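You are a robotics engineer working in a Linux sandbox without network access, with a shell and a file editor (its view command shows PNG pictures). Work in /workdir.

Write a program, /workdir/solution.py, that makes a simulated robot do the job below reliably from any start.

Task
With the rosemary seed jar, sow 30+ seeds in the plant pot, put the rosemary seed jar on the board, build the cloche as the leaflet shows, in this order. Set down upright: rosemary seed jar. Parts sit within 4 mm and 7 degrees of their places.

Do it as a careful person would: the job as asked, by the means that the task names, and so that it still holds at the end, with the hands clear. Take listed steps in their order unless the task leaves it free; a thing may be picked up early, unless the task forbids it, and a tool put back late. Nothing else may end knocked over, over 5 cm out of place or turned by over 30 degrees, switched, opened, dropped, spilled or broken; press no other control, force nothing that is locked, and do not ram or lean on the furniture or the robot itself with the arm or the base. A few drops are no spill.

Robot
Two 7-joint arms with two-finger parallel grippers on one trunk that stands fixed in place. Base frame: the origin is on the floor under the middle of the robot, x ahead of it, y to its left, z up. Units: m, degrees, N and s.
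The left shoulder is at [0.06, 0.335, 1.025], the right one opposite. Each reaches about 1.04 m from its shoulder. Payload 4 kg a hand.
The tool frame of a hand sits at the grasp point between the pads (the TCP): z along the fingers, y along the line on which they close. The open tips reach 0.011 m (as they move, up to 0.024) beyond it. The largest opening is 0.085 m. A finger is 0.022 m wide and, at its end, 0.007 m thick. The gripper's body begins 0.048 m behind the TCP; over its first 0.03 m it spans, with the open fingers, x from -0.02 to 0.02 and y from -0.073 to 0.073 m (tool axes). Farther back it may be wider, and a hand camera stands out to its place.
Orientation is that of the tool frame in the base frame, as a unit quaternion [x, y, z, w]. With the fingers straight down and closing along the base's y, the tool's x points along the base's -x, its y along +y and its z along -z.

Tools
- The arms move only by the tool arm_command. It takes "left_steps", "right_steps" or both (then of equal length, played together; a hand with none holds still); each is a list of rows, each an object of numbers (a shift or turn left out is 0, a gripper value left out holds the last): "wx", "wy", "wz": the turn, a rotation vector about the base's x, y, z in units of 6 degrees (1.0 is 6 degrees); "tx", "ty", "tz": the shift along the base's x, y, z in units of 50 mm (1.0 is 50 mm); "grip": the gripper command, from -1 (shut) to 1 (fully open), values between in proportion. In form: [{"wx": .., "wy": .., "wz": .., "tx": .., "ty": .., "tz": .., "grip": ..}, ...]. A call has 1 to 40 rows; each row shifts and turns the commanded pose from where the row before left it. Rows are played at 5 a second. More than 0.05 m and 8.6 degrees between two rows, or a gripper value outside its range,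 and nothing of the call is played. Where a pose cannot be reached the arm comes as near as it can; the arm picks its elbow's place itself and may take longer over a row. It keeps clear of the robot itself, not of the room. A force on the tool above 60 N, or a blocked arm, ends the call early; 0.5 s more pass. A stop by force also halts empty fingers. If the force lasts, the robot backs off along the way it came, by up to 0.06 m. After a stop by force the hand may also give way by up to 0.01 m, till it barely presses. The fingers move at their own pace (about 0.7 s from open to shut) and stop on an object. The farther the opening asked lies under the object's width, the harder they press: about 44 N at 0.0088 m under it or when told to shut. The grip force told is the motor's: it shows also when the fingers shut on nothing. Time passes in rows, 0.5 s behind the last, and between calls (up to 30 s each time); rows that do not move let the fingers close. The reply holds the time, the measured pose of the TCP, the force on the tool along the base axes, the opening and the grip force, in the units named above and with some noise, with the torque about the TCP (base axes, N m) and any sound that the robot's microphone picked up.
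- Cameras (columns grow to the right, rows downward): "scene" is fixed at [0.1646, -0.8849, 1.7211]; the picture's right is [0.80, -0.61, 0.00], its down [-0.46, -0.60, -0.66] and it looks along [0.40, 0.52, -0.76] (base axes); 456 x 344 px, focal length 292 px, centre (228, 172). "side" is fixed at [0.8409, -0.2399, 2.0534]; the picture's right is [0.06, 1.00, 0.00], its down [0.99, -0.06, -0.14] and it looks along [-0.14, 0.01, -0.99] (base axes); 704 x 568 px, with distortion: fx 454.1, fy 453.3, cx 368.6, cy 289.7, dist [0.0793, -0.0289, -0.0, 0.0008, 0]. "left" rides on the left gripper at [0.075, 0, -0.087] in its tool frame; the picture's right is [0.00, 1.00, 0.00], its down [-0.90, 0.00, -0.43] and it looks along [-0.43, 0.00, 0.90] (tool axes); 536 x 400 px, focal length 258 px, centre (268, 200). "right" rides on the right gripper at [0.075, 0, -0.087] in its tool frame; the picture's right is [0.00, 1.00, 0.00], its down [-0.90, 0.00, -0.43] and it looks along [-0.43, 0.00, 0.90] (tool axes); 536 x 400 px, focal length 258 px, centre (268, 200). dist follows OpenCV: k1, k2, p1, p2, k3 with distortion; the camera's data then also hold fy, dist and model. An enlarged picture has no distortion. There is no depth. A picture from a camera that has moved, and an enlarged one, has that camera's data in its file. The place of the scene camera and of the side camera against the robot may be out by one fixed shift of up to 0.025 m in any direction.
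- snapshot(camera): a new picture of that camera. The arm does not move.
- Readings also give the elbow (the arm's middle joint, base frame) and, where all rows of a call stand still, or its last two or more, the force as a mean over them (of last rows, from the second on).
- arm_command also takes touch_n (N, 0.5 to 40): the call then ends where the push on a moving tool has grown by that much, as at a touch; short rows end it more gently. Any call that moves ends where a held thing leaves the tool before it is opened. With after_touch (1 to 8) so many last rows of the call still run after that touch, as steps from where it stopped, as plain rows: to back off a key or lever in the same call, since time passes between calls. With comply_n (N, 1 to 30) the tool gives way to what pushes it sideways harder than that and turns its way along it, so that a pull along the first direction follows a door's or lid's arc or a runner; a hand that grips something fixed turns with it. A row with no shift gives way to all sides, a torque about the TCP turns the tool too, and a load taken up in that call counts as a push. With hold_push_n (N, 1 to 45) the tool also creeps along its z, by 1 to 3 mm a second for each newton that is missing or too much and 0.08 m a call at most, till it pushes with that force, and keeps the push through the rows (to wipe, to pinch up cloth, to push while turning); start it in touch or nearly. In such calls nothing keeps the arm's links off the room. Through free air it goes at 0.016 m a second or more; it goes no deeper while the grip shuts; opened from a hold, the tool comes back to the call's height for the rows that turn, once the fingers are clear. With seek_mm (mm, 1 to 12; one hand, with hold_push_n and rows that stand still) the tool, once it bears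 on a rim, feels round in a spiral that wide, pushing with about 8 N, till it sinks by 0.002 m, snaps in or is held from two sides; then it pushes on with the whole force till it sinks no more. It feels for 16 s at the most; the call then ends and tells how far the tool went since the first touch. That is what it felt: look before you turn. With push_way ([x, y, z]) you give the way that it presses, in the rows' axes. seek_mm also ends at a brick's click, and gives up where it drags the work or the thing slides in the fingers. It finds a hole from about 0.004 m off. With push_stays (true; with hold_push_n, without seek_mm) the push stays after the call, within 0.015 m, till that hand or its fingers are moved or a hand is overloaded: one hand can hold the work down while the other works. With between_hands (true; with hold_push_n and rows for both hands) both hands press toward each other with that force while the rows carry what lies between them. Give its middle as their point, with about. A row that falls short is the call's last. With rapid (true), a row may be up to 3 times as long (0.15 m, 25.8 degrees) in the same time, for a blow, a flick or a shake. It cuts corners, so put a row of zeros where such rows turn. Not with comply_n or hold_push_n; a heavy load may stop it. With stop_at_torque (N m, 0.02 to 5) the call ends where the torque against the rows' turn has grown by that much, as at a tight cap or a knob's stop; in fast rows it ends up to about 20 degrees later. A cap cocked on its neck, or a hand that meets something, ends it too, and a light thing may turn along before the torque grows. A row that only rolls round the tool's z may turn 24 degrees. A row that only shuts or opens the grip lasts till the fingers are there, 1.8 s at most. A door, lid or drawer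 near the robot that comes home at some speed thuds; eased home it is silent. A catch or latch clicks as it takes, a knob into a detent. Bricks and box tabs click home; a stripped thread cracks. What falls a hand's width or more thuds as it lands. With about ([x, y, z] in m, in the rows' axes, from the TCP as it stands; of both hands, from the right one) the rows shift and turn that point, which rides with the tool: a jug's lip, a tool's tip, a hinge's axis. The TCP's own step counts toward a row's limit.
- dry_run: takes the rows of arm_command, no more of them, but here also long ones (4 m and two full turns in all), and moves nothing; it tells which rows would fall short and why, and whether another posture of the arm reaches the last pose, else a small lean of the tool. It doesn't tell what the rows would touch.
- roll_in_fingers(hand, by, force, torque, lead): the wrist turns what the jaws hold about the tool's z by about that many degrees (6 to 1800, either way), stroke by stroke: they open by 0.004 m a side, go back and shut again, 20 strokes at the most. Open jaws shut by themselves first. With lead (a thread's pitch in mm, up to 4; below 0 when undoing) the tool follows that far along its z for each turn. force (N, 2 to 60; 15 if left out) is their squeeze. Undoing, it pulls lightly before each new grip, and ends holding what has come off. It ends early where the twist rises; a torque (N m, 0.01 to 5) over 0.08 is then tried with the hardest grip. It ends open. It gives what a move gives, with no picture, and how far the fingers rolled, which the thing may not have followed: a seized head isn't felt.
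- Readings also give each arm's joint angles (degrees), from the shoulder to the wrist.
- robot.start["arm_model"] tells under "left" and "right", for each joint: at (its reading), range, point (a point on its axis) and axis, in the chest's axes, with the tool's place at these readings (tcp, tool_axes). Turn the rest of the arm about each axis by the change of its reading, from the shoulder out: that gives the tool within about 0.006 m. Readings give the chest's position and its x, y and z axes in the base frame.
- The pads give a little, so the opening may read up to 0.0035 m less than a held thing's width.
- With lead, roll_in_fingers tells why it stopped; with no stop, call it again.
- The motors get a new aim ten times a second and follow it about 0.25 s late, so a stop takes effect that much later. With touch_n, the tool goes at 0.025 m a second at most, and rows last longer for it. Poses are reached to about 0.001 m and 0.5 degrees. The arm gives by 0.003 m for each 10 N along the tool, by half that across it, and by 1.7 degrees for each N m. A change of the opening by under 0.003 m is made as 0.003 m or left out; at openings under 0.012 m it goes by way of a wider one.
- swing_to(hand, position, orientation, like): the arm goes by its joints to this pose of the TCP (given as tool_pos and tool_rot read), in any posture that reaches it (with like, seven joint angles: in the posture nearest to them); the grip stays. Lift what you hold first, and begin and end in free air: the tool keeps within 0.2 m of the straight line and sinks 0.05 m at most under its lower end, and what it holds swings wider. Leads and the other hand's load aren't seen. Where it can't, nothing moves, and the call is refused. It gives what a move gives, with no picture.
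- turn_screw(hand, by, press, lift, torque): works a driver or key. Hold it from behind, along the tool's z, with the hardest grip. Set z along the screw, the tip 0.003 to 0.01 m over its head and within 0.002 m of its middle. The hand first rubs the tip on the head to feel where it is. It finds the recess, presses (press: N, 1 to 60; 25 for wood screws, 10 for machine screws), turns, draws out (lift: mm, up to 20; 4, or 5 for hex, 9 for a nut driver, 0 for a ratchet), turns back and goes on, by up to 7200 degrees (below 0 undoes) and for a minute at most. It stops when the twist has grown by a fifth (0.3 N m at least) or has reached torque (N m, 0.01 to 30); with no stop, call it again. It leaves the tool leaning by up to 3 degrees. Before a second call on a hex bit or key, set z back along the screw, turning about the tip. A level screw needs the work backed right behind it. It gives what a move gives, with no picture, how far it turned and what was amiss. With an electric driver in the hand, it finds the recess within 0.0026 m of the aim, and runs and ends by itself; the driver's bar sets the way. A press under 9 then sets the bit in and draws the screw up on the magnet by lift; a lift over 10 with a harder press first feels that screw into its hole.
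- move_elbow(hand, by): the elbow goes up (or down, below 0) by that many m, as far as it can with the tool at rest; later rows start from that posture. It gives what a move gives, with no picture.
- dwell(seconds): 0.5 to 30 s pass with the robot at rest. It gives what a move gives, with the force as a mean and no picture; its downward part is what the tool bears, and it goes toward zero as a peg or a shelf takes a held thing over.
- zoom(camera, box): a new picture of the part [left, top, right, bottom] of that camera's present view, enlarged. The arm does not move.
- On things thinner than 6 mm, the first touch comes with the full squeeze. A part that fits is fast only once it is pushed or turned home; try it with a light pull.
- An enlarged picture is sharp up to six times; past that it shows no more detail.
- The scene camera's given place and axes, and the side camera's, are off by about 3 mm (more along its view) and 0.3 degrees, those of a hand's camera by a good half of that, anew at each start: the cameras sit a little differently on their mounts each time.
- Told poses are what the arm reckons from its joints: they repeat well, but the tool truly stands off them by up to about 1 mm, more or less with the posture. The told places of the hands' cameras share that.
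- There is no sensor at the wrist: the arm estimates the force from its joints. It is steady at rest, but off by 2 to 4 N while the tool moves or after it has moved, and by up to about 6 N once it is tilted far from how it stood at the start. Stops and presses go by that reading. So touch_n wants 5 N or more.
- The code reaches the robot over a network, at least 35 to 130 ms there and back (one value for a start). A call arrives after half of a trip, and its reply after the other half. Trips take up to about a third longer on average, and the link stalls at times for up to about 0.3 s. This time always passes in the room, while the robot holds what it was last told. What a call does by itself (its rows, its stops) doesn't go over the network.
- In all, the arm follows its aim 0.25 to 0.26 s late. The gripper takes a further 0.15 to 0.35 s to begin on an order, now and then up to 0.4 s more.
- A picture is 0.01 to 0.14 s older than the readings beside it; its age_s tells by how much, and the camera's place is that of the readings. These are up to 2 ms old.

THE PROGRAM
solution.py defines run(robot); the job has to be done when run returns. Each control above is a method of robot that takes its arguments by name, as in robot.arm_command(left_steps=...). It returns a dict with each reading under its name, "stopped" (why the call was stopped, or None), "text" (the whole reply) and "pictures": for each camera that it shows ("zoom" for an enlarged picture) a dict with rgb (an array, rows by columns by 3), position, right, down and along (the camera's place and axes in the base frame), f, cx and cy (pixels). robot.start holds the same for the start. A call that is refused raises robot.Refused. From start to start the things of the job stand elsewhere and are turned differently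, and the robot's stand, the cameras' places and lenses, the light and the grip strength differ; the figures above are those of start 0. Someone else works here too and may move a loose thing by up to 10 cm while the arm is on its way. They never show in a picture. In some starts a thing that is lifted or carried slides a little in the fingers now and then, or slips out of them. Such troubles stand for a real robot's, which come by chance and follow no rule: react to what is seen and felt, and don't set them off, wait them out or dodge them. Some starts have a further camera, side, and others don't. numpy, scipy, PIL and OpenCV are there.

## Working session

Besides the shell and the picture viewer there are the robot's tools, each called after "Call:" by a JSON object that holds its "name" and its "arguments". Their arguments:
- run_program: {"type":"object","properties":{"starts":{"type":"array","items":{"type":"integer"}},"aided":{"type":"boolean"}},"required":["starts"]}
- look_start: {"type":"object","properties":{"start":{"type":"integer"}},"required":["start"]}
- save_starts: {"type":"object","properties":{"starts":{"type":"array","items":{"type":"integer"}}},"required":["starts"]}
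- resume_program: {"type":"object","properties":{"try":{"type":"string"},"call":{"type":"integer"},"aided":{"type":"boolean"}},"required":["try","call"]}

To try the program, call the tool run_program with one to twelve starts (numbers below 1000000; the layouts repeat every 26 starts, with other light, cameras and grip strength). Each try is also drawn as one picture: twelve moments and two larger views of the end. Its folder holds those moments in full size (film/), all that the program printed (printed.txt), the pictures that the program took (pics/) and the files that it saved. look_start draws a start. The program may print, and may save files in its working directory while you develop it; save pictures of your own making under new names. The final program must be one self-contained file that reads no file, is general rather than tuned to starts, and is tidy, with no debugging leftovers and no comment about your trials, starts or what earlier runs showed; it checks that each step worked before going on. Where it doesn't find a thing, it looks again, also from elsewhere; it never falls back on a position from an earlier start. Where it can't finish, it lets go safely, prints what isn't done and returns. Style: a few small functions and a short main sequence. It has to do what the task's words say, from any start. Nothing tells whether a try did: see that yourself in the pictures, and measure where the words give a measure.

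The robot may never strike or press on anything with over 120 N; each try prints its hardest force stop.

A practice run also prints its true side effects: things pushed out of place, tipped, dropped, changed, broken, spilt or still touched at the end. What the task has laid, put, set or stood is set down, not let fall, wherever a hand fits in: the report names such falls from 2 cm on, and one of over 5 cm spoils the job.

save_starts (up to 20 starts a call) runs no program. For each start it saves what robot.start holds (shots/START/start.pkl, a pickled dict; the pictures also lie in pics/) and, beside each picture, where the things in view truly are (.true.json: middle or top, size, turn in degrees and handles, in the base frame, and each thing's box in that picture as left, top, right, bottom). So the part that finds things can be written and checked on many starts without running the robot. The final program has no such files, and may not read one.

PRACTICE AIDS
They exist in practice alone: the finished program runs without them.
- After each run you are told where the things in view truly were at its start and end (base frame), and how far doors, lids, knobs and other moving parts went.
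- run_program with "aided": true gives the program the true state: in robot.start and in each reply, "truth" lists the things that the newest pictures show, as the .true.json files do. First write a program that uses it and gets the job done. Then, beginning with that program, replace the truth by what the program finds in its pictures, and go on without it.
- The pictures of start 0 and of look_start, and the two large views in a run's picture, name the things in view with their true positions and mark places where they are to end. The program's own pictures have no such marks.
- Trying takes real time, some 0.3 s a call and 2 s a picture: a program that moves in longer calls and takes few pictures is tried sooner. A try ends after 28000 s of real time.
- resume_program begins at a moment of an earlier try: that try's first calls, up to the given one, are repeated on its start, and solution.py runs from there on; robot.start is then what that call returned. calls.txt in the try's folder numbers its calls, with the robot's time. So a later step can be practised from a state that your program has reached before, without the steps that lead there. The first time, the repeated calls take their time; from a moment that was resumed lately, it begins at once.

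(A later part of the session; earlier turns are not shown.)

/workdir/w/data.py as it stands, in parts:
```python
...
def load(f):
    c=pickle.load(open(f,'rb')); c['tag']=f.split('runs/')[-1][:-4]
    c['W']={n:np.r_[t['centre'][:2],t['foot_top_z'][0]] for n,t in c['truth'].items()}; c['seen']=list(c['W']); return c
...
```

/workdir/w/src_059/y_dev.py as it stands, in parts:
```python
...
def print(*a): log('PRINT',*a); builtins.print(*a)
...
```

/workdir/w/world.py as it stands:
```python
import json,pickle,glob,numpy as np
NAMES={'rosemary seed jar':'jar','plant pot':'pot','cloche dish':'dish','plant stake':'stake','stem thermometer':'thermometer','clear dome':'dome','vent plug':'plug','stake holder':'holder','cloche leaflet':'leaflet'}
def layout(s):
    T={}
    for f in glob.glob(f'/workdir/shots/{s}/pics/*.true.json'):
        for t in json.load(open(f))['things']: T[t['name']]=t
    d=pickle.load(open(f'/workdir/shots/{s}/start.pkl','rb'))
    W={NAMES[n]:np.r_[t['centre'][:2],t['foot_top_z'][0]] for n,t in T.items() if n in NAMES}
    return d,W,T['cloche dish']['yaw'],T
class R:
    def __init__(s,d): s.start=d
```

```bash
cd /workdir; sed -n 850,1246p solution.py
```

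```text
    """Finds things, from as many lookouts as it takes."""
    missing = [*optional, *names]
    for arm in lookouts(bench, LOOKOUTS[first:] + LOOKOUTS[:first]):
        view = arm.camera.whole()
        missing = [name for name in missing if not find(bench, arm, view, name)]
        if not missing:
            break
    if set(missing) & set(names):
        raise Trouble('not found: ' + ', '.join(missing))


def sight_dish(bench):
    """A close look at the dish before the pot hides it."""
    near, rot = bench.at['dish'] + (-0.1, 0, 0.16), attitude(0, 36, 180)
    arm, path = begin(bench, [[Leg([[(at_height(near, HIGH), rot), (near, rot)]], bench.cylinders(), 0.085)]])
    if arm.move(*path[1]) or not locate(bench, arm, 'dish'):
        raise Setback('the dish is not where it was')


def count_seeds(bench, arm):
    """The number of seeds that show on the soil, by the area of their colour."""
    if not locate(bench, arm, 'pot'):
        return 0
    view, _ = arm.camera.close_up(LOOKS['pot'], np.r_[bench.at['pot'], 0, 0, 0, 0][None])
    pitch = 0.0003
    grid = np.array(list(itertools.product(np.arange(-0.04, 0.04, pitch), repeat=2)))
    soil = bench.at['pot'] + np.insert(grid[np.linalg.norm(grid, axis=1) < 0.038], 2, 0.078, axis=1)
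    redness, grey = (view.sample(layer, view.local(soil)) for layer in ('redness', 'grey'))
    return (redness - np.median(redness) > 10 + 0.3 * np.median(grey)).sum() * pitch ** 2 / SEED_AREA


# ---------------------------------------------------------------- taking and carrying

PLAY = {'jar': ways(0.007, 0.010, tilt=10, pivot=0.06), 'pot': ways(0.007, 0.010, tilt=8, pivot=0.082),
        'stake': ways(0.001, 0, tilt=7, pivot=0.114), 'thermometer': ways(0.001, 0.008, tilt=10, pivot=0.114),
        'dome': ways(0.005, 0.008, tilt=7, pivot=0.18), 'plug': ways(0.006, 0.007)}


def inspect(arm):
    """Measures how the held thing lies in the fingers; the deeper the tapered pot hangs, the more oval it is."""
    name = arm.load.name
    squash = np.interp(arm.pos[2] - arm.foot[2], (0.040, 0.054), (0.058, 0.095)) * (name == 'pot')
    for leeway in (1, 2) if arm.read('width') > GRIPS[name].empty else ():
        pose = arm.camera.measure('held ' + name, arm.foot, leeway * PLAY[name], bearing(arm.rot.apply(Y)),
                                  arm.rot.apply(arm.load.axis), squash, gain=0.15 * (name in RODS))
        if pose is not None:
            return arm.hold(name, pose[:3], turns(pose).apply(Z))
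    raise Setback(f'the {name} has slipped')


def carry(arm, poses, **speed):
    """Moves with a load; where the robot stops for a slip, goes on only if the load is still there."""
    for pose in poses:
        for _ in range(4):
            stopped = arm.move(*pose, **speed)
            if not stopped:
                break
            arm.wait(0.7)
            inspect(arm)
        if stopped:
            raise Setback(stopped)


def pose_for(arm, foot, rot=None, axis=Z):
    """The pose of the TCP, turned as little as can be from rot, that has the load's foot and axis as given."""
    rot = arm.aim[1] if rot is None else rot
    rot = Rot.align_vectors([axis], [rot.apply(arm.load.axis)])[0] * rot
    return foot - rot.apply(arm.load.foot), rot


def lift(arm, height):
    if height > arm.foot[2] + 0.002:
        carry(arm, [pose_for(arm, at_height(arm.foot, height))], step=0.015, turn=3)


def close_in(bench, arm, name, path):
    """Goes to the grasp in short moves, and looks before each that the thing is still there."""
    grip, rot = GRIPS[name], path[0][1]
    landmark, look = ('holder', 'holder from near') if name == 'stake' else (name, name)
    arm.grip(grip.opening)
    if grip.roll and not locate(bench, arm, landmark):
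        raise Setback(f'the {name} is not where it was')
    for share in (1, 0.65, 0.3, 0):
        stopped = arm.move(tcp_for(name, bench.at[name], rot) - share * grip.standoff * rot.apply(Z), rot,
                           step=0.03 if share == 1 else 0.012)
        if stopped or not locate(bench, arm, landmark, look=look, leeway=1 if share == 1 else 0.3):
            arm.shift((share - 1) * grip.standoff * rot.apply(Z), step=0.012)
            bench.blind.append((bench.at[name], bearing(rot.apply(Z))))
            raise Setback(stopped or f'the {name} is not where it was')
    arm.move(tcp_for(name, bench.at[name], rot), step=0.004)


def fetch(bench, name):
    """Takes a thing and lifts it; gives the arm and the lean of its hand."""
    arm, path = begin(bench, plans_for(bench, name))
    close_in(bench, arm, name, path)
    arm.grip(GRIPS[name].squeeze)
    arm.wait(0.8)
    arm.hold(name, bench.at[name], Z)
    arm.taken_as = path[0][1]
    carry(arm, [(arm.aim[0] + (0.04 if name in RODS else 0.018) * Z, arm.aim[1])], step=0.008)
    inspect(arm)
    bench.at[name] = at_height(arm.foot, bench.at[name][2])
    lift(arm, bench.height_over(name, arm.foot, bench.seat(name)))
    return arm, np.degrees(np.arccos(-path[0][1].apply(Z)[2]))


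def cross_over(bench, arm, foot, rot, axis=Z):
    """Carries the load upright to a place, high enough for all that stands between."""
    height = max(foot[2], arm.foot[2], bench.height_over(arm.load.name, arm.foot, foot))
    lift(arm, height)
    carry(arm, [pose_for(arm, at_height(foot, height), rot, axis), pose_for(arm, foot, rot, axis)], step=0.018, turn=3)
    inspect(arm)


def bring_over(bench, arm, lean, aside=0.0, axis=Z):
    """Carries the load to above its seat; gives the seat."""
    name = arm.load.name
    _, _, path = best_way(arm, [place_leg(bench, name, lean)], swing=False)
    above, seat = (pos - tcp_for(name, 0 * Z, rot) for pos, rot in path[:2])
    cross_over(bench, arm, above + aside, path[0][1], axis)
    return seat


def line_up(arm, foot, axis=Z):
    """Sets the load's foot and axis, and takes up what the arm falls short."""
    carry(arm, [pose_for(arm, foot, axis=axis)], step=0.008, turn=2)
    for _ in range(3):
        if apart(arm.foot, foot) > 0.0003:
            arm.shift(foot - arm.foot, step=0.008)
    if apart(arm.foot, foot) > 0.002:
        raise Setback('the arm falls short')


def lower(arm, height, step=0.002, touch=6):
    """Straight down till the load's foot is at that height; tells whether it met something before."""
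    return bool(arm.shift((height - arm.foot[2]) * Z, step=step, touch_n=touch))


def release(bench, arm):
    """Opens and draws away; beside the tapered pot the hand first sinks back to where there is room."""
    name, foot, grip = arm.load.name, arm.foot, GRIPS[arm.load.name]
    arm.grip(grip.opening)
    arm.load, bench.at[name], bench.yaw[name] = None, foot, bearing(arm.rot.apply(Y))
    if name == 'pot':
        arm.move(at_height(arm.pos, foot[2] + grip.height - 0.003), step=0.004)
    arm.shift(arm.rot.apply(-0.08 * Z) if grip.roll else 0.04 * Z, step=0.012)


def insert(arm, hole, mouth, yaw, axis=Z):
    """Sights a hole, lowers the held rod into it and gives its place; a miss tells the height of the rod's tip."""
    name = arm.load.name
    for _ in range(5):
        inspect(arm)
        seen = arm.camera.measure(hole, mouth, ways(0.005, 0, 3 * (name == 'stake')), yaw)
        if seen is None:
            raise Setback(f'the {hole} is not where it was')
        line_up(arm, seen[:3] + 0.02 * Z, axis)
        if not lower(arm, mouth[2] - 0.015) or arm.foot[2] < mouth[2] - 0.008:
            return seen[:3]
        arm.hold(name, at_height(arm.foot, mouth[2]), arm.rot.apply(arm.load.axis))
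        arm.shift(0.022 * Z, step=0.004)
    raise Setback(f'the {name} does not go into the {hole}')


def put_back(bench, arm, home):
    """The load may have slid unseen, so it goes back high and comes down by touch."""
    name = arm.load.name
    height = max(arm.foot[2], bench.height_over(name, arm.foot, home)) + 0.02
    way = [pose_for(arm, at_height(arm.foot, height)), pose_for(arm, at_height(home, height), arm.taken_as),
           pose_for(arm, home + 0.047 * Z, arm.taken_as)]
    for pose in way:
        for _ in range(3):
            if not arm.move(*pose, step=0.015, turn=3):
                break
    if name in RODS:
        with suppress(Setback):
            insert(arm, name + ' hole', home + (HOLDER_TOP - HOLDER_FLOOR) * Z, bench.yaw['holder'])
    if lower(arm, home[2] - 0.003, step=0.003) and name == 'pot':
        arm.hold(name, at_height(arm.foot, home[2]), Z)


def let_go(bench):
    """Puts what a hand may still hold back where it was taken, and lifts the hands."""
    for arm in bench.arms:
        if arm.load:
            name = arm.load.name
            home = bench.at[name]
            if arm.read('width') > GRIPS[name].empty:
                put_back(bench, arm, home)
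            release(bench, arm)
            bench.at[name] = home
        rise(arm)


# ---------------------------------------------------------------- the steps

def pour(bench, arm, lean):
    """Empties the jar over the pot's middle, after a last look at the pot with the jar on its side."""
    _, _, path = best_way(arm, [pour_leg(bench), place_leg(bench, 'jar', lean)], swing=False)
    cross_over(bench, arm, at_height(bench.at['pot'], JAR_ALOFT), path[0][1])
    carry(arm, path[1:6])
    planned = bench.at['pot']
    if not locate(bench, arm, 'pot'):
        carry(arm, path[4::-1])
        raise Setback('the pot is not where it was')
    path = [(pos + bench.at['pot'] - planned, rot) for pos, rot in path]
    carry(arm, path[6:9])
    carry(arm, path[9:12], turn=3)
    arm.wait(1.0)
    carry(arm, path[12:], turn=8)
    inspect(arm)


def stand_up(bench):
    """Stands the fallen jar up again."""
    name, home = 'fallen jar', bench.at['jar']
    to_foot = heading(bench.yaw[name])
    arm, path = begin(bench, ([righting_leg(bench, lean)] for lean in GRIPS[name].leans))
    close_in(bench, arm, name, path)
    arm.grip(GRIPS[name].squeeze)
    arm.wait(0.8)
    arm.hold('jar', bench.at.pop(name) + GRIPS[name].height * Z + JAR_WAIST * to_foot, -to_foot)
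    arm.taken_as = path[-1][1]
    carry(arm, path[2:-3], step=0.015)
    inspect(arm)
    line_up(arm, home + 0.012 * Z)
    settle(arm, home[2])
    release(bench, arm)


def watch(bench, arm, name):
    """Asks the parked hand's camera whether a thing that the load hides has been moved."""
    seen = bench.other(arm).camera.measure(name, bench.at[name], ways(0.11))
    if seen is not None and apart(seen, bench.at[name]) > 0.01:
        raise Setback(f'the {name} was moved')


def settle(arm, height, step=0.002):
    """Sets the load down, and sees that it stands upright and as low as its seat."""
    lower(arm, height - 0.005, step)
    inspect(arm)
    if arm.foot[2] > height + 0.005 or arm.rot.apply(arm.load.axis)[2] < np.cos(np.radians(5)):
        raise Setback(f'the {arm.load.name} caught on something')


def set_jar(bench, arm, lean):
    pour(bench, arm, lean)
    spot = bring_over(bench, arm, lean)
    line_up(arm, spot + 0.012 * Z)
    inspect(arm)
    line_up(arm, spot + 0.008 * Z)
    settle(arm, spot[2])
    release(bench, arm)


def set_pot(bench, arm, lean):
    seat = bring_over(bench, arm, lean)
    line_up(arm, seat + 0.018 * Z)
    watch(bench, arm, 'dish')
    inspect(arm)
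    line_up(arm, seat + 0.014 * Z)
    settle(arm, seat[2], step=0.0015)
    release(bench, arm)


def set_rod(bench, arm, lean):
    """The rod passes the pot's rim a little to the outside, and drops the last bit as the fingers cannot follow.

    Seen from so near, the two sockets also tell best where the dish is.
    """
    name = arm.load.name
    out = bench.outward(name)
    tilt = 0.04 * out * (name == 'thermometer')
    mouth = bring_over(bench, arm, lean, 0.004 * out, Z + tilt) + (SOCKET_TOP - DISH_FLOOR) * Z
    line_up(arm, mouth + 0.022 * Z + 0.003 * out, Z + tilt)
    socket = insert(arm, name + ' socket', mouth, bench.yaw['dish'], Z + tilt)
    bench.at['dish'] = bench.at['dish'] + (socket - mouth) / (1 + RODS.index(name))
    release(bench, arm)


def set_dome(bench, arm, lean):
    """The dome passes the rods' tops midway between them, as they may lean, and is centred below them.

    Little of the dish shows through the glass, so that look counts by half; after a touch the dome is tried aside.
    """
    out, known = bench.outward('thermometer'), bench.at['dish']
    aside = out * (0.0025 + out @ ((bench.at['stake'] + bench.at['thermometer']) / 2 - known))
    bring_over(bench, arm, lean)
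    if not locate(bench, arm, 'dish', look='dish under glass', leeway=0.25):
        raise Setback('the dish is not where it was')
    bench.at['dish'] = (known + bench.at['dish']) / 2
    seat = bench.seat('dome')
    for nudge in (0 * X, X, -X, Y, -Y):
        line_up(arm, seat + aside + 0.0015 * nudge + 0.128 * Z)
        if not lower(arm, seat[2] + 0.03, step=0.005):
            line_up(arm, seat + 0.0025 * nudge + 0.024 * Z)
            lower(arm, seat[2] - 0.006, step=0.003)
            if arm.foot[2] < seat[2] + 0.004:
                return release(bench, arm)
        arm.shift((seat[2] + 0.13 - arm.foot[2]) * Z, step=0.01)
        inspect(arm)
    raise Setback('the dome does not go down')


def press(arm, top):
    """Pushes down on a place with the shut fingertips."""
    arm.grip(0)
    arm.move(top + 0.014 * Z - arm.aim[1].apply(FINGERTIP), step=0.012)
    arm.shift(-0.034 * Z, step=0.002, touch_n=38)
    arm.shift(0.06 * Z, step=0.012)
    arm.grip(0.085)


def set_plug(bench, arm, lean):
    """The plug is started in its hole from the grip, and then pushed home."""
    bring_over(bench, arm, lean)
    for _ in range(3):
        if not locate(bench, arm, 'dome', look='held dome'):
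            raise Setback('the dome is not where it was')
        seat = bench.seat('plug')
        line_up(arm, seat + 0.016 * Z)
        lower(arm, seat[2] - 0.006, touch=14)
        inspect(arm)
        if arm.foot[2] < seat[2] + 0.009:
            release(bench, arm)
            return press(arm, seat + 0.025 * Z)
        arm.shift(0.025 * Z, step=0.004)
        inspect(arm)
    raise Setback('the plug does not go in')


SETTERS = {'jar': set_jar, 'pot': set_pot, 'stake': set_rod, 'thermometer': set_rod, 'dome': set_dome, 'plug': set_plug}


def sits(bench, arm, name):
    """Whether the thing is seen standing in its place."""
    seat = at_height(bench.at[name], bench.at['board'][2]) if name == 'jar' else bench.seat(name)
    if not locate(bench, arm, name, seat):
        return False
    return apart(bench.at[name], seat) < (0.014 if name in RODS else 0.006) and abs(bench.at[name][2] - seat[2]) < 0.004


def find_again(bench, name, attempt):
    """Looks for a thing and for what it goes to; a jar that isn't seen standing may have fallen over."""
    bench.at.pop('fallen jar', None)
    try:
        survey(bench, [name], optional=['pot' if name == 'jar' else SEATS[name][0]], first=attempt)
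    except Trouble:
        if name != 'jar':
            raise
        survey(bench, ['fallen jar'])


def put(bench, name):
    """Takes a thing to its place; after a setback, looks around and starts over."""
    for attempt in range(4):
        try:
            if 'fallen jar' in bench.at:
                stand_up(bench)
            if name == 'pot':
                sight_dish(bench)
            arm, lean = fetch(bench, name)
            SETTERS[name](bench, arm, lean)
            if sits(bench, arm, name) or any(sits(bench, arm, name) for arm in lookouts(bench, LOOKOUTS[:2])):
                return
            print(f'The {name} does not sit in its place.')
        except Setback as setback:
            print(f'Setback: {setback}.')
            let_go(bench)
        find_again(bench, name, attempt)
    raise Trouble(f'the {name} could not be put in its place')


def sow(bench):
    for _ in range(2):
        put(bench, 'jar')
        if any(count_seeds(bench, arm) >= SEEDS_WANTED for arm in lookouts(bench, LOOKOUTS[1::-1])):
            return
    raise Trouble('too few seeds show in the pot')


def run(robot):
    bench = Bench(robot)
    to_do = list(SETTERS)
    try:
        survey(bench, ['dish', 'board', 'stake', 'dome', 'plug', 'jar', 'pot'])
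        while to_do:
            if to_do[0] == 'jar':
                sow(bench)
            else:
                put(bench, to_do[0])
            to_do.pop(0)
        print('Done: the seeds are sown, the jar is on the board and the cloche is built.')
    except (Trouble, robot.Refused) as trouble:
        print(f'Stopped: {trouble}. Not done: {", ".join(to_do)}.')
    let_go(bench)
```

```bash
cd /workdir; ls shots | head -40 | tr '\n' ' '; echo; f=$(ls shots/*/pics/*scene*.true.json 2>/dev/null | head -1); echo $f; [ -z "$f" ] && f=$(find shots pics -name '*.true.json' | head -1); python - <<EOF
import json
d=json.load(open("$f"))
print(type(d), d.keys() if isinstance(d,dict) else len(d))
for t in (d if isinstance(d,list) else d.get('things', d.get('truth', []))):
    if any(k in json.dumps(t) for k in ('thermo','dish','stake','dome')): print(t)
EOF
ls w | tr '\n' ' '; echo; tail -60 runs/059_start151/calls.txt | cut -c1-150
```

```text
0 1 10 107 11 12 13 14 15 16 17 18 19 2 20 21 22 23 24 25 3 4 5 6 7 8 9 
shots/0/pics/000_scene.true.json
<class 'dict'> dict_keys(['time_s', 'things'])
{'name': 'cloche dish', 'centre': [0.656, -0.09, 0.826], 'size': [0.168, 0.168, 0.037], 'yaw': -92.0, 'tilt': 0, 'foot_top_z': [0.808, 0.845], 'box': [190, 134, 228, 164]}
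{'name': 'plant stake', 'centre': [0.618, 0.144, 0.869], 'size': [0.003, 0.018, 0.115], 'yaw': -92.0, 'tilt': 2, 'foot_top_z': [0.812, 0.927], 'box': [170, 106, 175, 123]}
{'name': 'stem thermometer', 'centre': [0.711, 0.146, 0.869], 'size': [0.014, 0.014, 0.115], 'yaw': -92.0, 'tilt': 4, 'foot_top_z': [0.811, 0.927], 'box': [187, 98, 191, 115]}
{'name': 'clear dome', 'centre': [0.65, -0.285, 0.901], 'size': [0.152, 0.152, 0.186], 'yaw': -92.0, 'tilt': 0, 'foot_top_z': [0.808, 0.994], 'box': [216, 141, 256, 192]}
{'name': 'stake holder', 'centre': [0.663, 0.145, 0.823], 'size': [0.04, 0.14, 0.03], 'yaw': -92.0, 'tilt': 0, 'foot_top_z': [0.808, 0.838], 'box': [171, 111, 197, 131]}
a.png a.txt b.png b.txt brk.py clean.py core.py data.py e1.py e2.py e3.py e4.py e5.py ed.py eye.py m.png m2.png mk7.sh mkresume.py o.png o1.txt o2.txt p.py p1.txt p2.txt plan.py plantest.py pm.py show.py solution_046.py solution_058.py solution_059.py src_019 src_021 src_023 src_026 src_034 src_045 src_056 src_058 src_059 stats.py sum.sh t1.py t10.py t11.py t12.py t13.py t14.py t15.py t16.py t17.py t18.py t19.py t2.py t20.py t21.py t22.py t23.py t24.py t25.py t26.py t27.py t28.py t29.py t3.py t30.py t31.py t32.py t33.py t34.py t35.py t36.py t37.py t38.py t39.py t4.py t40.py t41.py t42.py t43.py t5.py t6.py t7.py t8.py t9.py world.py x1.py x2.py x3.py x4.py x5.py x6.py x7.py x_resume.py x_topple.py 
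213 414.5 s zoom
214 416.4 s arm_command
215 416.4 s zoom
216 418.3 s arm_command
217 418.3 s zoom
218 419.6 s arm_command
219 421.4 s arm_command
220 422.8 s dwell
221 424.1 s arm_command
222 424.2 s zoom
223 428.1 s arm_command
224 431.7 s arm_command
225 432.5 s arm_command
226 432.6 s zoom
227 433.4 s zoom
228 434.5 s arm_command
229 435.3 s arm_command
230 436.2 s arm_command
231 437.0 s arm_command
232 443.6 s arm_command
233 444.5 s arm_command
234 445.3 s arm_command
235 449.1 s arm_command
236 450.7 s arm_command
237 452.5 s arm_command
238 452.5 s zoom
239 455.0 s arm_command
240 466.9 s swing_to
241 477.6 s swing_to
242 478.8 s arm_command
243 481.7 s arm_command
244 481.8 s zoom
245 483.6 s arm_command
246 483.7 s zoom
247 485.5 s arm_command
248 485.6 s zoom
249 487.3 s arm_command
250 487.3 s zoom
251 488.4 s arm_command
252 489.6 s arm_command
253 491.0 s dwell
254 492.4 s arm_command
255 492.4 s zoom
256 497.4 s arm_command
257 500.8 s arm_command
258 501.6 s arm_command
259 501.6 s zoom
260 502.0 s zoom
261 503.7 s arm_command
262 507.6 s arm_command
263 507.7 s zoom
264 509.6 s arm_command
265 511.4 s arm_command
266 513.0 s arm_command
267 513.9 s arm_command
268 519.7 s arm_command
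269 521.9 s arm_command
270 523.7 s arm_command
271 523.8 s zoom
272 525.7 s arm_command
```

```bash
cd /workdir; cat w/mkresume.py; echo ------; cat w/x_resume.py; echo ------; cat w/pm.py; echo -----; cat runs/059_start155/calls.txt | sed -n 55,125p | tr '\n' ';'
```

```text
import pickle,base64,zlib
s=pickle.load(open('/workdir/shots/107/start.pkl','rb')); s.pop('truth',None); s['pictures']={k:s['pictures'][k] for k in('left','right')}
b=base64.b64encode(zlib.compress(pickle.dumps(s))).decode()
t=open('/workdir/w/x_resume.py').read().replace("pickle.load(open('/workdir/shots/107/start.pkl','rb'))","pickle.loads(__import__('zlib').decompress(__import__('base64').b64decode(BLOB)))")
open('/workdir/solution.py','a').write(t+f"\nBLOB='{b}'\n")
------

def _run(robot):
    now=robot.start; robot.start=pickle.load(open('/workdir/shots/107/start.pkl','rb'))
    bench=Bench(robot); now=robot.dwell(seconds=0.5)
    for a in bench.arms: a.reply=now; a.aim=a.pos,a.rot
    bench.arms[0].grip(0.085); let_go(bench)
    survey(bench,['dish','board','stake','dome','plug','pot'])
    bench.at['jar']=np.array([0.65,0.39,0.8])
    survey(bench,['fallen jar'])
    sow(bench); put(bench,'pot'); let_go(bench)
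------
import sys,cv2,numpy as np
# python w/pm.py RUNDIR COLS SIZE n n n
d,cols,size=sys.argv[1],int(sys.argv[2]),int(sys.argv[3]); ims=[]
for n in sys.argv[4:]:
    im=cv2.imread(f'/workdir/runs/{d}/pics/{int(n):03d}_zoom.png'); im=(255*(im/255)**0.8).astype(np.uint8)
    im=cv2.resize(im,(size,size*3//4),interpolation=cv2.INTER_AREA); cv2.putText(im,n,(3,14),0,0.5,(0,255,255),1); ims.append(im)
while len(ims)%cols: ims.append(0*ims[0])
cv2.imwrite('/workdir/w/o.png',np.vstack([np.hstack(ims[i:i+cols]) for i in range(0,len(ims),cols)]))
-----
55 109.2 s arm_command;56 110.6 s arm_command;57 111.9 s arm_command;58 113.3 s arm_command;59 114.6 s arm_command;60 116.0 s arm_command;61 117.3 s arm_command;62 117.4 s zoom;63 119.3 s arm_command;64 124.8 s arm_command;65 125.6 s arm_command;66 125.6 s zoom;67 134.2 s arm_command;68 135.0 s arm_command;69 135.7 s arm_command;70 136.5 s arm_command;71 136.5 s zoom;72 137.9 s arm_command;73 138.7 s arm_command;74 139.4 s arm_command;75 140.2 s arm_command;76 142.8 s arm_command;77 142.8 s zoom;78 145.0 s arm_command;79 147.8 s arm_command;80 147.9 s zoom;81 151.7 s arm_command;82 160.6 s swing_to;83 169.4 s swing_to;84 169.5 s zoom;85 169.9 s zoom;86 173.4 s swing_to;87 175.9 s arm_command;88 176.0 s zoom;89 179.0 s arm_command;90 188.8 s swing_to;91 196.7 s swing_to;92 197.4 s arm_command;93 197.5 s zoom;94 201.3 s arm_command;95 201.3 s zoom;96 203.4 s arm_command;97 203.5 s zoom;98 205.5 s arm_command;99 205.5 s zoom;100 207.5 s arm_command;101 207.6 s zoom;102 208.8 s arm_command;103 209.9 s arm_command;104 211.3 s dwell;105 213.0 s arm_command;106 213.1 s zoom;107 216.6 s arm_command;108 225.2 s arm_command;109 232.9 s arm_command;110 233.7 s arm_command;111 233.7 s zoom;112 235.5 s arm_command;113 236.3 s arm_command;114 237.0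 s arm_command;115 237.8 s arm_command;116 237.8 s zoom;117 239.0 s zoom;118 240.5 s arm_command;119 244.9 s arm_command;120 244.9 s zoom;121 247.5 s arm_command;122 248.3 s arm_command;123 250.8 s arm_command;124 250.8 s zoom;125 254.8 s arm_command;
```

```bash
cd /workdir; sed -n 125,340p runs/059_start155/calls.txt | awk '{printf "%s:%s:%s ", $1,$2,substr($4,1,5)}'; echo; echo; awk '{printf "%s:%s:%s ", $1,$2,substr($4,1,5)}' runs/059_start158/calls.txt; echo; ls runs/059_start155/pics | grep png | tr '\n' ' '
```

```text
125:254.8:arm_c 126:259.6:swing 127:261.1:arm_c 128:263.3:arm_c 129:263.4:zoom 130:265.2:arm_c 131:265.3:zoom 132:267.0:arm_c 133:267.1:zoom 134:268.5:arm_c 135:268.6:zoom 136:269.6:arm_c 137:271.0:arm_c 138:272.3:dwell 139:274.5:arm_c 140:274.5:zoom 141:277.3:arm_c 142:280.9:arm_c 143:281.6:arm_c 144:281.7:zoom 145:285.9:arm_c 146:286.6:arm_c 147:287.4:arm_c 148:288.1:arm_c 149:288.2:zoom 150:288.5:zoom 151:289.4:arm_c 152:290.2:arm_c 153:290.9:arm_c 154:291.7:arm_c 155:297.6:arm_c 156:298.8:arm_c 157:300.5:arm_c 158:300.6:zoom 159:303.2:arm_c 160:306.7:swing 161:307.4:arm_c 162:309.9:arm_c 163:310.0:zoom 164:311.4:arm_c 165:311.5:zoom 166:312.9:arm_c 167:312.9:zoom 168:314.4:arm_c 169:314.4:zoom 170:315.4:arm_c 171:316.8:arm_c 172:318.1:dwell 173:320.2:arm_c 174:320.3:zoom 175:323.7:arm_c 176:329.5:arm_c 177:330.3:arm_c 178:330.3:zoom 179:335.2:arm_c 180:336.0:arm_c 181:336.7:arm_c 182:337.5:arm_c 183:337.5:zoom 184:338.1:zoom 185:339.1:arm_c 186:339.9:arm_c 187:340.6:arm_c 188:341.3:arm_c 189:347.3:arm_c 190:348.4:arm_c 191:350.3:arm_c 192:350.3:zoom 193:353.0:arm_c 194:358.0:swing 195:359.3:arm_c 196:361.1:arm_c 197:361.1:zoom 198:362.9:arm_c 199:362.9:zoom 200:364.8:arm_c 201:364.8:zoom 202:366.4:arm_c 203:366.5:zoom 204:367.9:arm_c 205:369.7:arm_c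 206:371.1:dwell 207:372.6:arm_c 208:372.6:zoom 209:373.3:zoom 210:377.3:arm_c 211:381.5:arm_c 212:382.2:arm_c 213:382.3:zoom 214:384.0:arm_c 215:388.6:arm_c 216:389.3:arm_c 217:392.3:arm_c 218:397.1:arm_c 219:398.5:arm_c 220:400.2:arm_c 221:402.0:arm_c 222:413.3:swing 223:421.9:swing 224:422.0:zoom 225:422.0:zoom 226:422.1:zoom 227:422.1:zoom 228:423.5:zoom 229:425.4:zoom 230:436.3:swing 231:450.1:swing 232:450.8:arm_c 233:452.6:arm_c 234:452.6:zoom 235:454.4:arm_c 236:454.4:zoom 237:456.3:arm_c 238:456.4:zoom 239:458.2:arm_c 240:458.2:zoom 241:459.4:arm_c 242:461.3:arm_c 243:462.6:dwell 244:464.1:arm_c 245:464.2:zoom 246:468.1:arm_c 247:472.1:arm_c 248:472.8:arm_c 249:472.9:zoom 250:473.7:zoom 251:474.8:arm_c 252:475.5:arm_c 253:476.2:arm_c 254:477.0:arm_c 255:483.5:arm_c 256:484.5:arm_c 257:485.2:arm_c 258:486.0:arm_c 259:486.7:arm_c 260:490.2:arm_c 261:491.5:arm_c 262:493.3:arm_c 263:493.3:zoom 264:495.7:arm_c 265:501.6:swing 266:502.8:arm_c 267:505.7:arm_c 268:505.7:zoom 269:507.4:arm_c 270:507.5:zoom 271:509.1:arm_c 272:509.2:zoom 273:510.8:arm_c 274:510.8:zoom 275:511.9:arm_c 276:513.1:arm_c 277:514.4:dwell 278:515.8:arm_c 279:515.8:zoom 280:520.7:arm_c 281:524.1:arm_c 282:524.9:arm_c 283:524.9:zoom 284:525.3:zoom 285:526.9:arm_c 286:527.6:arm_c 287:528.4:arm_c 288:529.1:arm_c 289:533.1:arm_c 290:533.1:zoom 291:535.0:arm_c 292:536.7:arm_c 293:538.1:arm_c 294:539.0:arm_c 295:544.8:arm_c 296:546.9:arm_c 297:548.7:arm_c 298:548.7:zoom 299:550.6:arm_c 

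1:2.2:arm_c 2:7.9:swing 3:12.5:swing 4:12.6:zoom 5:12.7:zoom 6:12.8:zoom 7:12.9:zoom 8:14.4:zoom 9:15.1:zoom 10:15.9:zoom 11:17.3:zoom 12:17.8:zoom 13:20.0:zoom 14:21.1:zoom 15:22.2:zoom 16:23.5:zoom 17:41.9:swing 18:42.7:arm_c 19:42.8:zoom 20:46.8:arm_c 21:46.9:zoom 22:48.2:arm_c 23:51.8:arm_c 24:56.5:swing 25:56.6:zoom 26:56.7:zoom 27:56.8:zoom 28:56.9:zoom 29:58.0:zoom 30:59.4:zoom 31:79.7:swing 32:82.7:swing 33:83.5:arm_c 34:83.6:zoom 35:87.6:arm_c 36:87.7:zoom 37:89.7:arm_c 38:89.8:zoom 39:91.6:arm_c 40:91.7:zoom 41:93.4:arm_c 42:93.5:zoom 43:94.6:arm_c 44:96.6:arm_c 45:98.0:dwell 46:99.4:arm_c 47:99.5:zoom 48:104.8:arm_c 49:117.0:arm_c 50:117.8:arm_c 51:117.9:zoom 52:119.9:arm_c 53:121.5:arm_c 54:123.1:arm_c 55:124.7:arm_c 56:126.3:arm_c 57:126.4:zoom 58:128.3:arm_c 59:129.9:arm_c 60:131.5:arm_c 61:133.9:arm_c 62:136.3:arm_c 63:138.7:arm_c 64:140.3:dwell 65:141.7:arm_c 66:143.0:arm_c 67:144.4:arm_c 68:145.8:arm_c 69:147.2:arm_c 70:148.6:arm_c 71:150.1:arm_c 72:151.5:arm_c 73:152.9:arm_c 74:153.0:zoom 75:158.5:arm_c 76:159.3:arm_c 77:159.4:zoom 78:168.0:arm_c 79:168.8:arm_c 80:169.6:arm_c 81:170.4:arm_c 82:170.5:zoom 83:171.9:arm_c 84:172.7:arm_c 85:173.5:arm_c 86:174.3:arm_c 87:176.6:arm_c 88:176.7:zoom 89:178.9:arm_c 90:181.7:arm_c 91:181.8:zoom 92:185.8:arm_c 93:194.2:swing 94:194.3:zoom 95:194.8:zoom 96:196.9:swing 97:199.5:arm_c 98:199.6:zoom 99:202.6:arm_c 100:204.6:swing 101:204.7:zoom 102:204.8:zoom 103:204.9:zoom 104:205.0:zoom 105:206.3:zoom 106:207.8:zoom 107:210.1:swing 108:212.8:arm_c 109:212.9:zoom 110:216.0:arm_c 111:221.1:swing 112:221.9:arm_c 113:222.0:zoom 114:225.8:arm_c 115:225.9:zoom 116:228.1:arm_c 117:228.1:zoom 118:230.2:arm_c 119:230.2:zoom 120:232.4:arm_c 121:232.5:zoom 122:233.7:arm_c 123:234.9:arm_c 124:236.3:dwell 125:238.1:arm_c 126:238.2:zoom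 127:241.8:arm_c 128:250.4:arm_c 129:257.0:arm_c 130:257.8:arm_c 131:257.9:zoom 132:259.7:arm_c 133:260.5:arm_c 134:261.3:arm_c 135:262.1:arm_c 136:262.2:zoom 137:263.2:zoom 138:264.8:arm_c 139:265.6:arm_c 140:266.3:arm_c 141:267.1:arm_c 142:271.0:arm_c 143:271.1:zoom 144:272.8:arm_c 145:273.6:arm_c 146:276.2:arm_c 147:276.3:zoom 148:280.2:arm_c 149:283.6:swing 150:283.7:zoom 151:293.3:swing 152:306.2:swing 153:307.8:arm_c 154:310.0:arm_c 155:310.1:zoom 156:312.0:arm_c 157:312.1:zoom 158:313.9:arm_c 159:314.0:zoom 160:315.6:arm_c 161:315.6:zoom 162:316.7:arm_c 163:318.1:arm_c 164:319.5:dwell 165:321.7:arm_c 166:321.8:zoom 167:324.6:arm_c 168:328.3:arm_c 169:329.1:arm_c 170:329.1:zoom 171:333.4:arm_c 172:334.2:arm_c 173:335.0:arm_c 174:335.8:arm_c 175:335.8:zoom 176:336.2:zoom 177:337.2:arm_c 178:338.0:arm_c 179:338.8:arm_c 180:339.6:arm_c 181:345.6:arm_c 182:346.9:arm_c 183:348.7:arm_c 184:348.8:zoom 185:351.4:arm_c 186:362.7:swing 187:363.5:arm_c 188:365.9:arm_c 189:366.0:zoom 190:367.5:arm_c 191:367.6:zoom 192:369.2:arm_c 193:369.3:zoom 194:370.8:arm_c 195:370.9:zoom 196:372.0:arm_c 197:373.2:arm_c 198:374.6:dwell 199:376.8:arm_c 200:376.9:zoom 201:380.2:arm_c 202:386.0:arm_c 203:386.8:arm_c 204:386.9:zoom 205:391.9:arm_c 206:392.6:arm_c 207:393.4:arm_c 208:394.2:arm_c 209:394.3:zoom 210:395.0:zoom 211:396.0:arm_c 212:396.8:arm_c 213:397.6:arm_c 214:398.4:arm_c 215:402.2:arm_c 216:404.6:arm_c 217:404.7:zoom 218:405.3:zoom 219:406.5:arm_c 220:407.3:arm_c 221:408.1:arm_c 222:408.9:arm_c 223:412.9:arm_c 224:415.2:arm_c 225:415.3:zoom 226:416.0:zoom 227:417.2:arm_c 228:418.0:arm_c 229:418.8:arm_c 230:419.6:arm_c 231:423.5:arm_c 232:425.9:arm_c 233:426.0:zoom 234:426.6:zoom 235:427.8:arm_c 236:428.6:arm_c 237:429.4:arm_c 238:430.1:arm_c 239:436.1:arm_c 240:437.3:arm_c 241:439.1:arm_c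 242:439.2:zoom 243:441.9:arm_c 244:451.8:swing 245:462.9:swing 246:464.1:arm_c 247:465.9:arm_c 248:466.0:zoom 249:467.4:arm_c 250:469.2:arm_c 251:479.9:swing 252:486.8:swing 253:486.9:zoom 254:487.0:zoom 255:487.1:zoom 256:487.2:zoom 257:488.5:zoom 258:490.2:zoom 259:500.4:swing 260:513.0:swing 261:513.8:arm_c 262:515.7:arm_c 263:515.8:zoom 264:517.5:arm_c 265:517.6:zoom 266:519.5:arm_c 267:519.6:zoom 268:521.2:arm_c 269:521.3:zoom 270:522.5:arm_c 271:523.9:arm_c 272:525.3:dwell 273:526.7:arm_c 274:526.8:zoom 275:530.5:arm_c 276:534.1:arm_c 277:534.9:arm_c 278:535.0:zoom 279:535.8:zoom 280:536.9:arm_c 281:537.7:arm_c 282:538.5:arm_c 283:539.3:arm_c 284:545.9:arm_c 285:546.9:arm_c 286:547.6:arm_c 287:548.4:arm_c 288:549.2:arm_c 289:552.5:arm_c 290:553.9:arm_c 291:555.7:arm_c 292:555.8:zoom 293:558.2:arm_c 294:575.3:swing 295:588.2:swing 296:589.4:arm_c 297:592.4:arm_c 298:592.5:zoom 299:594.3:arm_c 300:594.3:zoom 301:596.0:arm_c 302:596.1:zoom 303:597.6:arm_c 304:597.7:zoom 305:598.8:arm_c 306:600.0:arm_c 307:601.4:dwell 308:602.8:arm_c 309:602.9:zoom 310:607.8:arm_c 311:611.2:arm_c 312:612.0:arm_c 313:612.1:zoom 314:612.5:zoom 315:614.2:arm_c 316:618.0:arm_c 317:618.0:zoom 318:620.0:arm_c 319:621.8:arm_c 320:623.4:arm_c 321:624.4:arm_c 322:630.1:arm_c 323:632.3:arm_c 324:633.9:arm_c 325:634.0:zoom 326:636.1:arm_c 
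000_left.png 000_right.png 000_scene.png 000_side.png 006_zoom.png 007_zoom.png 009_zoom.png 010_zoom.png 011_zoom.png 012_zoom.png 013_zoom.png 014_zoom.png 015_zoom.png 017_zoom.png 018_zoom.png 019_zoom.png 020_zoom.png 021_zoom.png 023_zoom.png 027_zoom.png 029_zoom.png 032_zoom.png 034_zoom.png 036_zoom.png 042_zoom.png 048_zoom.png 055_zoom.png 076_zoom.png 082_zoom.png 088_zoom.png 095_zoom.png 098_zoom.png 105_zoom.png 106_zoom.png 109_zoom.png 116_zoom.png 119_zoom.png 121_zoom.png 123_zoom.png 125_zoom.png 131_zoom.png 137_zoom.png 143_zoom.png 144_zoom.png 147_zoom.png 152_zoom.png 157_zoom.png 160_zoom.png 162_zoom.png 164_zoom.png 169_zoom.png 174_zoom.png 179_zoom.png 180_zoom.png 189_zoom.png 194_zoom.png 196_zoom.png 198_zoom.png 201_zoom.png 206_zoom.png 210_zoom.png 216_zoom.png 217_zoom.png 225_zoom.png 231_zoom.png 233_zoom.png 235_zoom.png 237_zoom.png 243_zoom.png 244_zoom.png 248_zoom.png 261_zoom.png 262_zoom.png 263_zoom.png 264_zoom.png 265_zoom.png 266_zoom.png 272_zoom.png 274_zoom.png 276_zoom.png 278_zoom.png 284_zoom.png 288_zoom.png 289_zoom.png 303_zoom.png 308_zoom.png 310_zoom.png 312_zoom.png 315_zoom.png 320_zoom.png 324_zoom.png 325_zoom.png 331_zoom.png 340_zoom.png 
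```

```bash
cd /workdir; cat > w/cp.py <<'EOF'
import sys,os
d=sys.argv[1]
z=[int(l.split()[0]) for l in open(f'/workdir/runs/{d}/calls.txt') if l.strip().endswith('zoom')]
p=sorted(int(f[:3]) for f in os.listdir(f'/workdir/runs/{d}/pics') if f.endswith('zoom.png'))
m=dict(zip(z,p)); print(' '.join(str(m[int(c)]) for c in sys.argv[2:]))
EOF
a=$(python w/cp.py 059_start155 208 209 213 249 250 298); echo $a; python w/pm.py 059_start155 3 500 $a; cp w/o.png w/a.png
b=$(python w/cp.py 059_start158 98 109 21 248 209 325); echo $b; python w/pm.py 059_start158 3 500 $b; cp w/o.png w/b.png
```

```text
243 244 248 288 289 340
118 130 25 283 241 365
```

View /workdir/w/a.png

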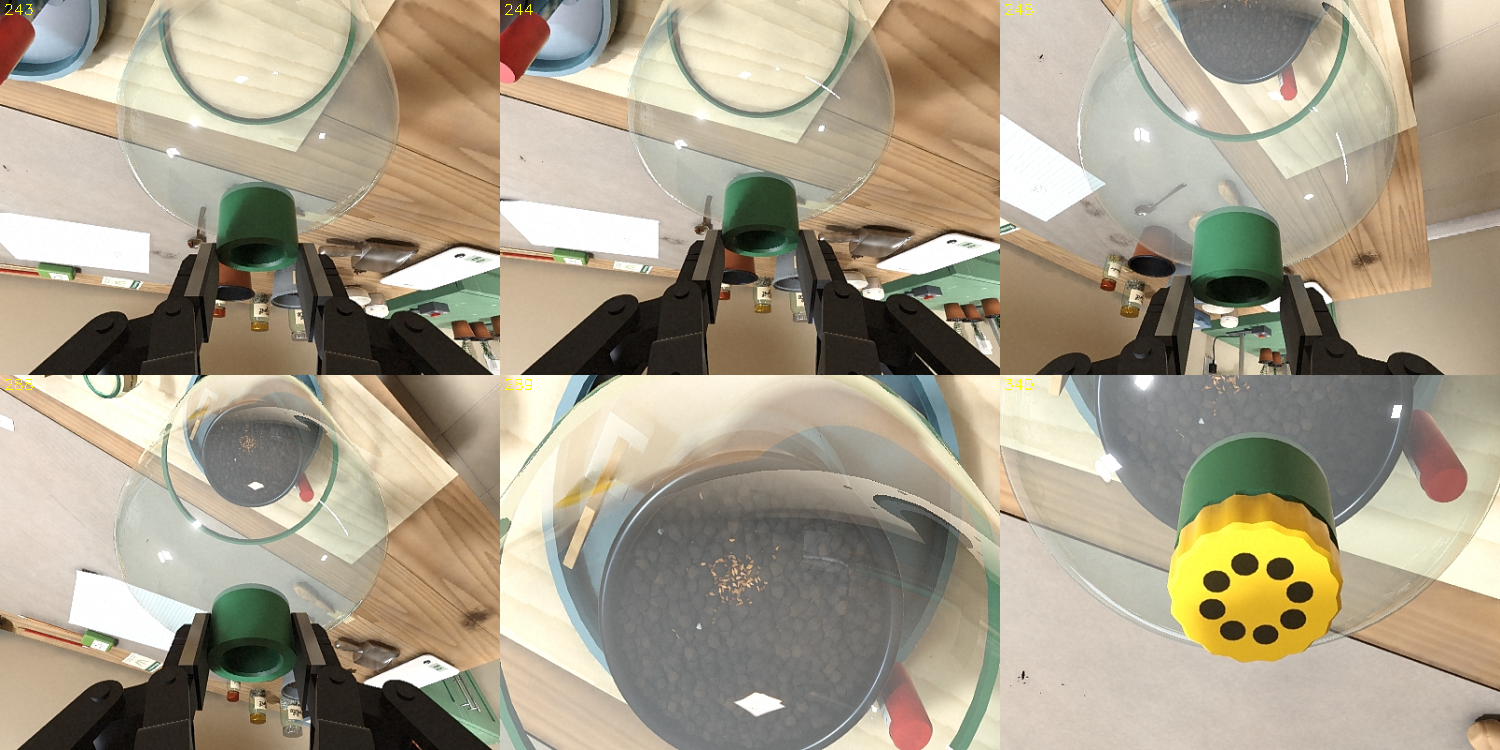

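View /workdir/w/b.png

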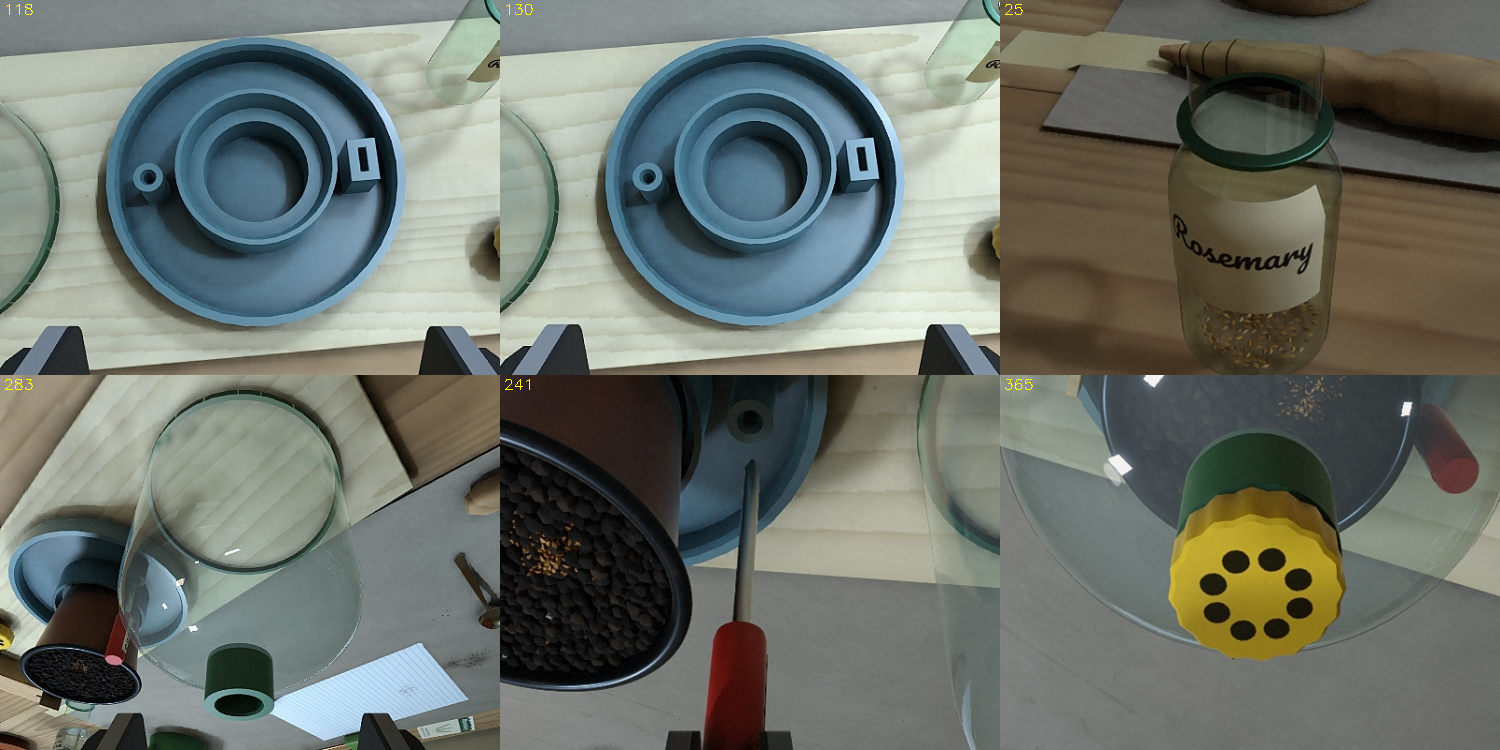

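```bash
cd /workdir; cat runs/059_start158/pics/118_zoom.json; echo; cat runs/059_start158/pics/000_left.json; echo; cat w/t43.py | head -40; cat build.sh; ls src; a=$(python w/cp.py 059_start158 209 210 217 218 225 226 233 234 242); echo $a; python w/pm.py 059_start158 3 500 $a
```

```text
{"position": [0.5736, -0.0844, 1.0824], "right": [0.0015, -1.0, -0.0011], "down": [-0.9834, -0.0013, -0.1814], "along": [0.1814, 0.0014, -0.9834], "f": 495.7, "cx": 267.0, "cy": 269.2, "age_s": 0.043}
{"position": [0.3486, 0.1785, 1.196], "right": [-0.0009, 1.0, 0.0002], "down": [0.903, 0.0007, 0.4296], "along": [0.4296, 0.0006, -0.903], "f": 258.0, "cx": 268.0, "cy": 200.0, "age_s": 0.034}
import sys; sys.path.insert(0,'/workdir/w')
exec(open('/workdir/w/clean.py').read())
from world import layout,R
from multiprocessing import Pool
Camera=lambda arm:None
old=yaws_for
def new(name,slot=0.0):
    return [slot%180-90+t for t in (-24,-12,0,12,24)] if name=='thermometer' else old(name,slot)
def job(s):
    global yaws_for
    d,W,yaw,T=layout(s); b=Bench(R(d)); b.at=dict(W); b.yaw=dict(board=yaw,dish=yaw,holder=yaw) if np.isscalar(yaw) else dict(yaw); yaw=b.yaw['dish']
    b.at.setdefault('holder',W['dish']-0.235*heading(yaw)); b.at.setdefault('board',W['dish']); b.yaw.setdefault('board',yaw); b.yaw.setdefault('holder',yaw)
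    spots=b.free_spots(); b.at['jar']=spots[np.argmin(spots[:,0])]
    for n in('pot','stake'): b.at[n]=b.seat(n)
    out='%2d'%s
    for yaws_for in(old,new):
        opts=[]
        for rank,legs in enumerate(plans_for(b,'thermometer')):
            for a in b.arms: c,q,p=best_way(a,legs,True); opts.append((c+3*rank,c,a,p,legs))
            _,c,a,p,legs=best=min(opts,key=lambda o:o[0])
            if best[0]<5: break
        e=p[0][1].as_euler('ZYZ',degrees=True); out+=f' | {a.hand[0]} cost {c:4.1f} y{e[0]-(yaw%180-90):4.0f} l{180-e[1]:.0f}'
    return out
with Pool(2) as P: print('\n'.join(P.map(job,range(26))))
cd /workdir; cat src/a_base.py src/b_arm.py src/c_eyes.py src/d_paths.py src/e_steps.py > w/clean.py
if [ "$1" = clean ]; then cp w/clean.py solution.py; else cat w/clean.py src/y_dev.py > solution.py; fi
python -c "import ast;ast.parse(open('solution.py').read())"; wc -l w/clean.py
a_base.py
b_arm.py
c_eyes.py
d_paths.py
e_steps.py
y_dev.py
241 242 249 250 258 259 266 267 276
```

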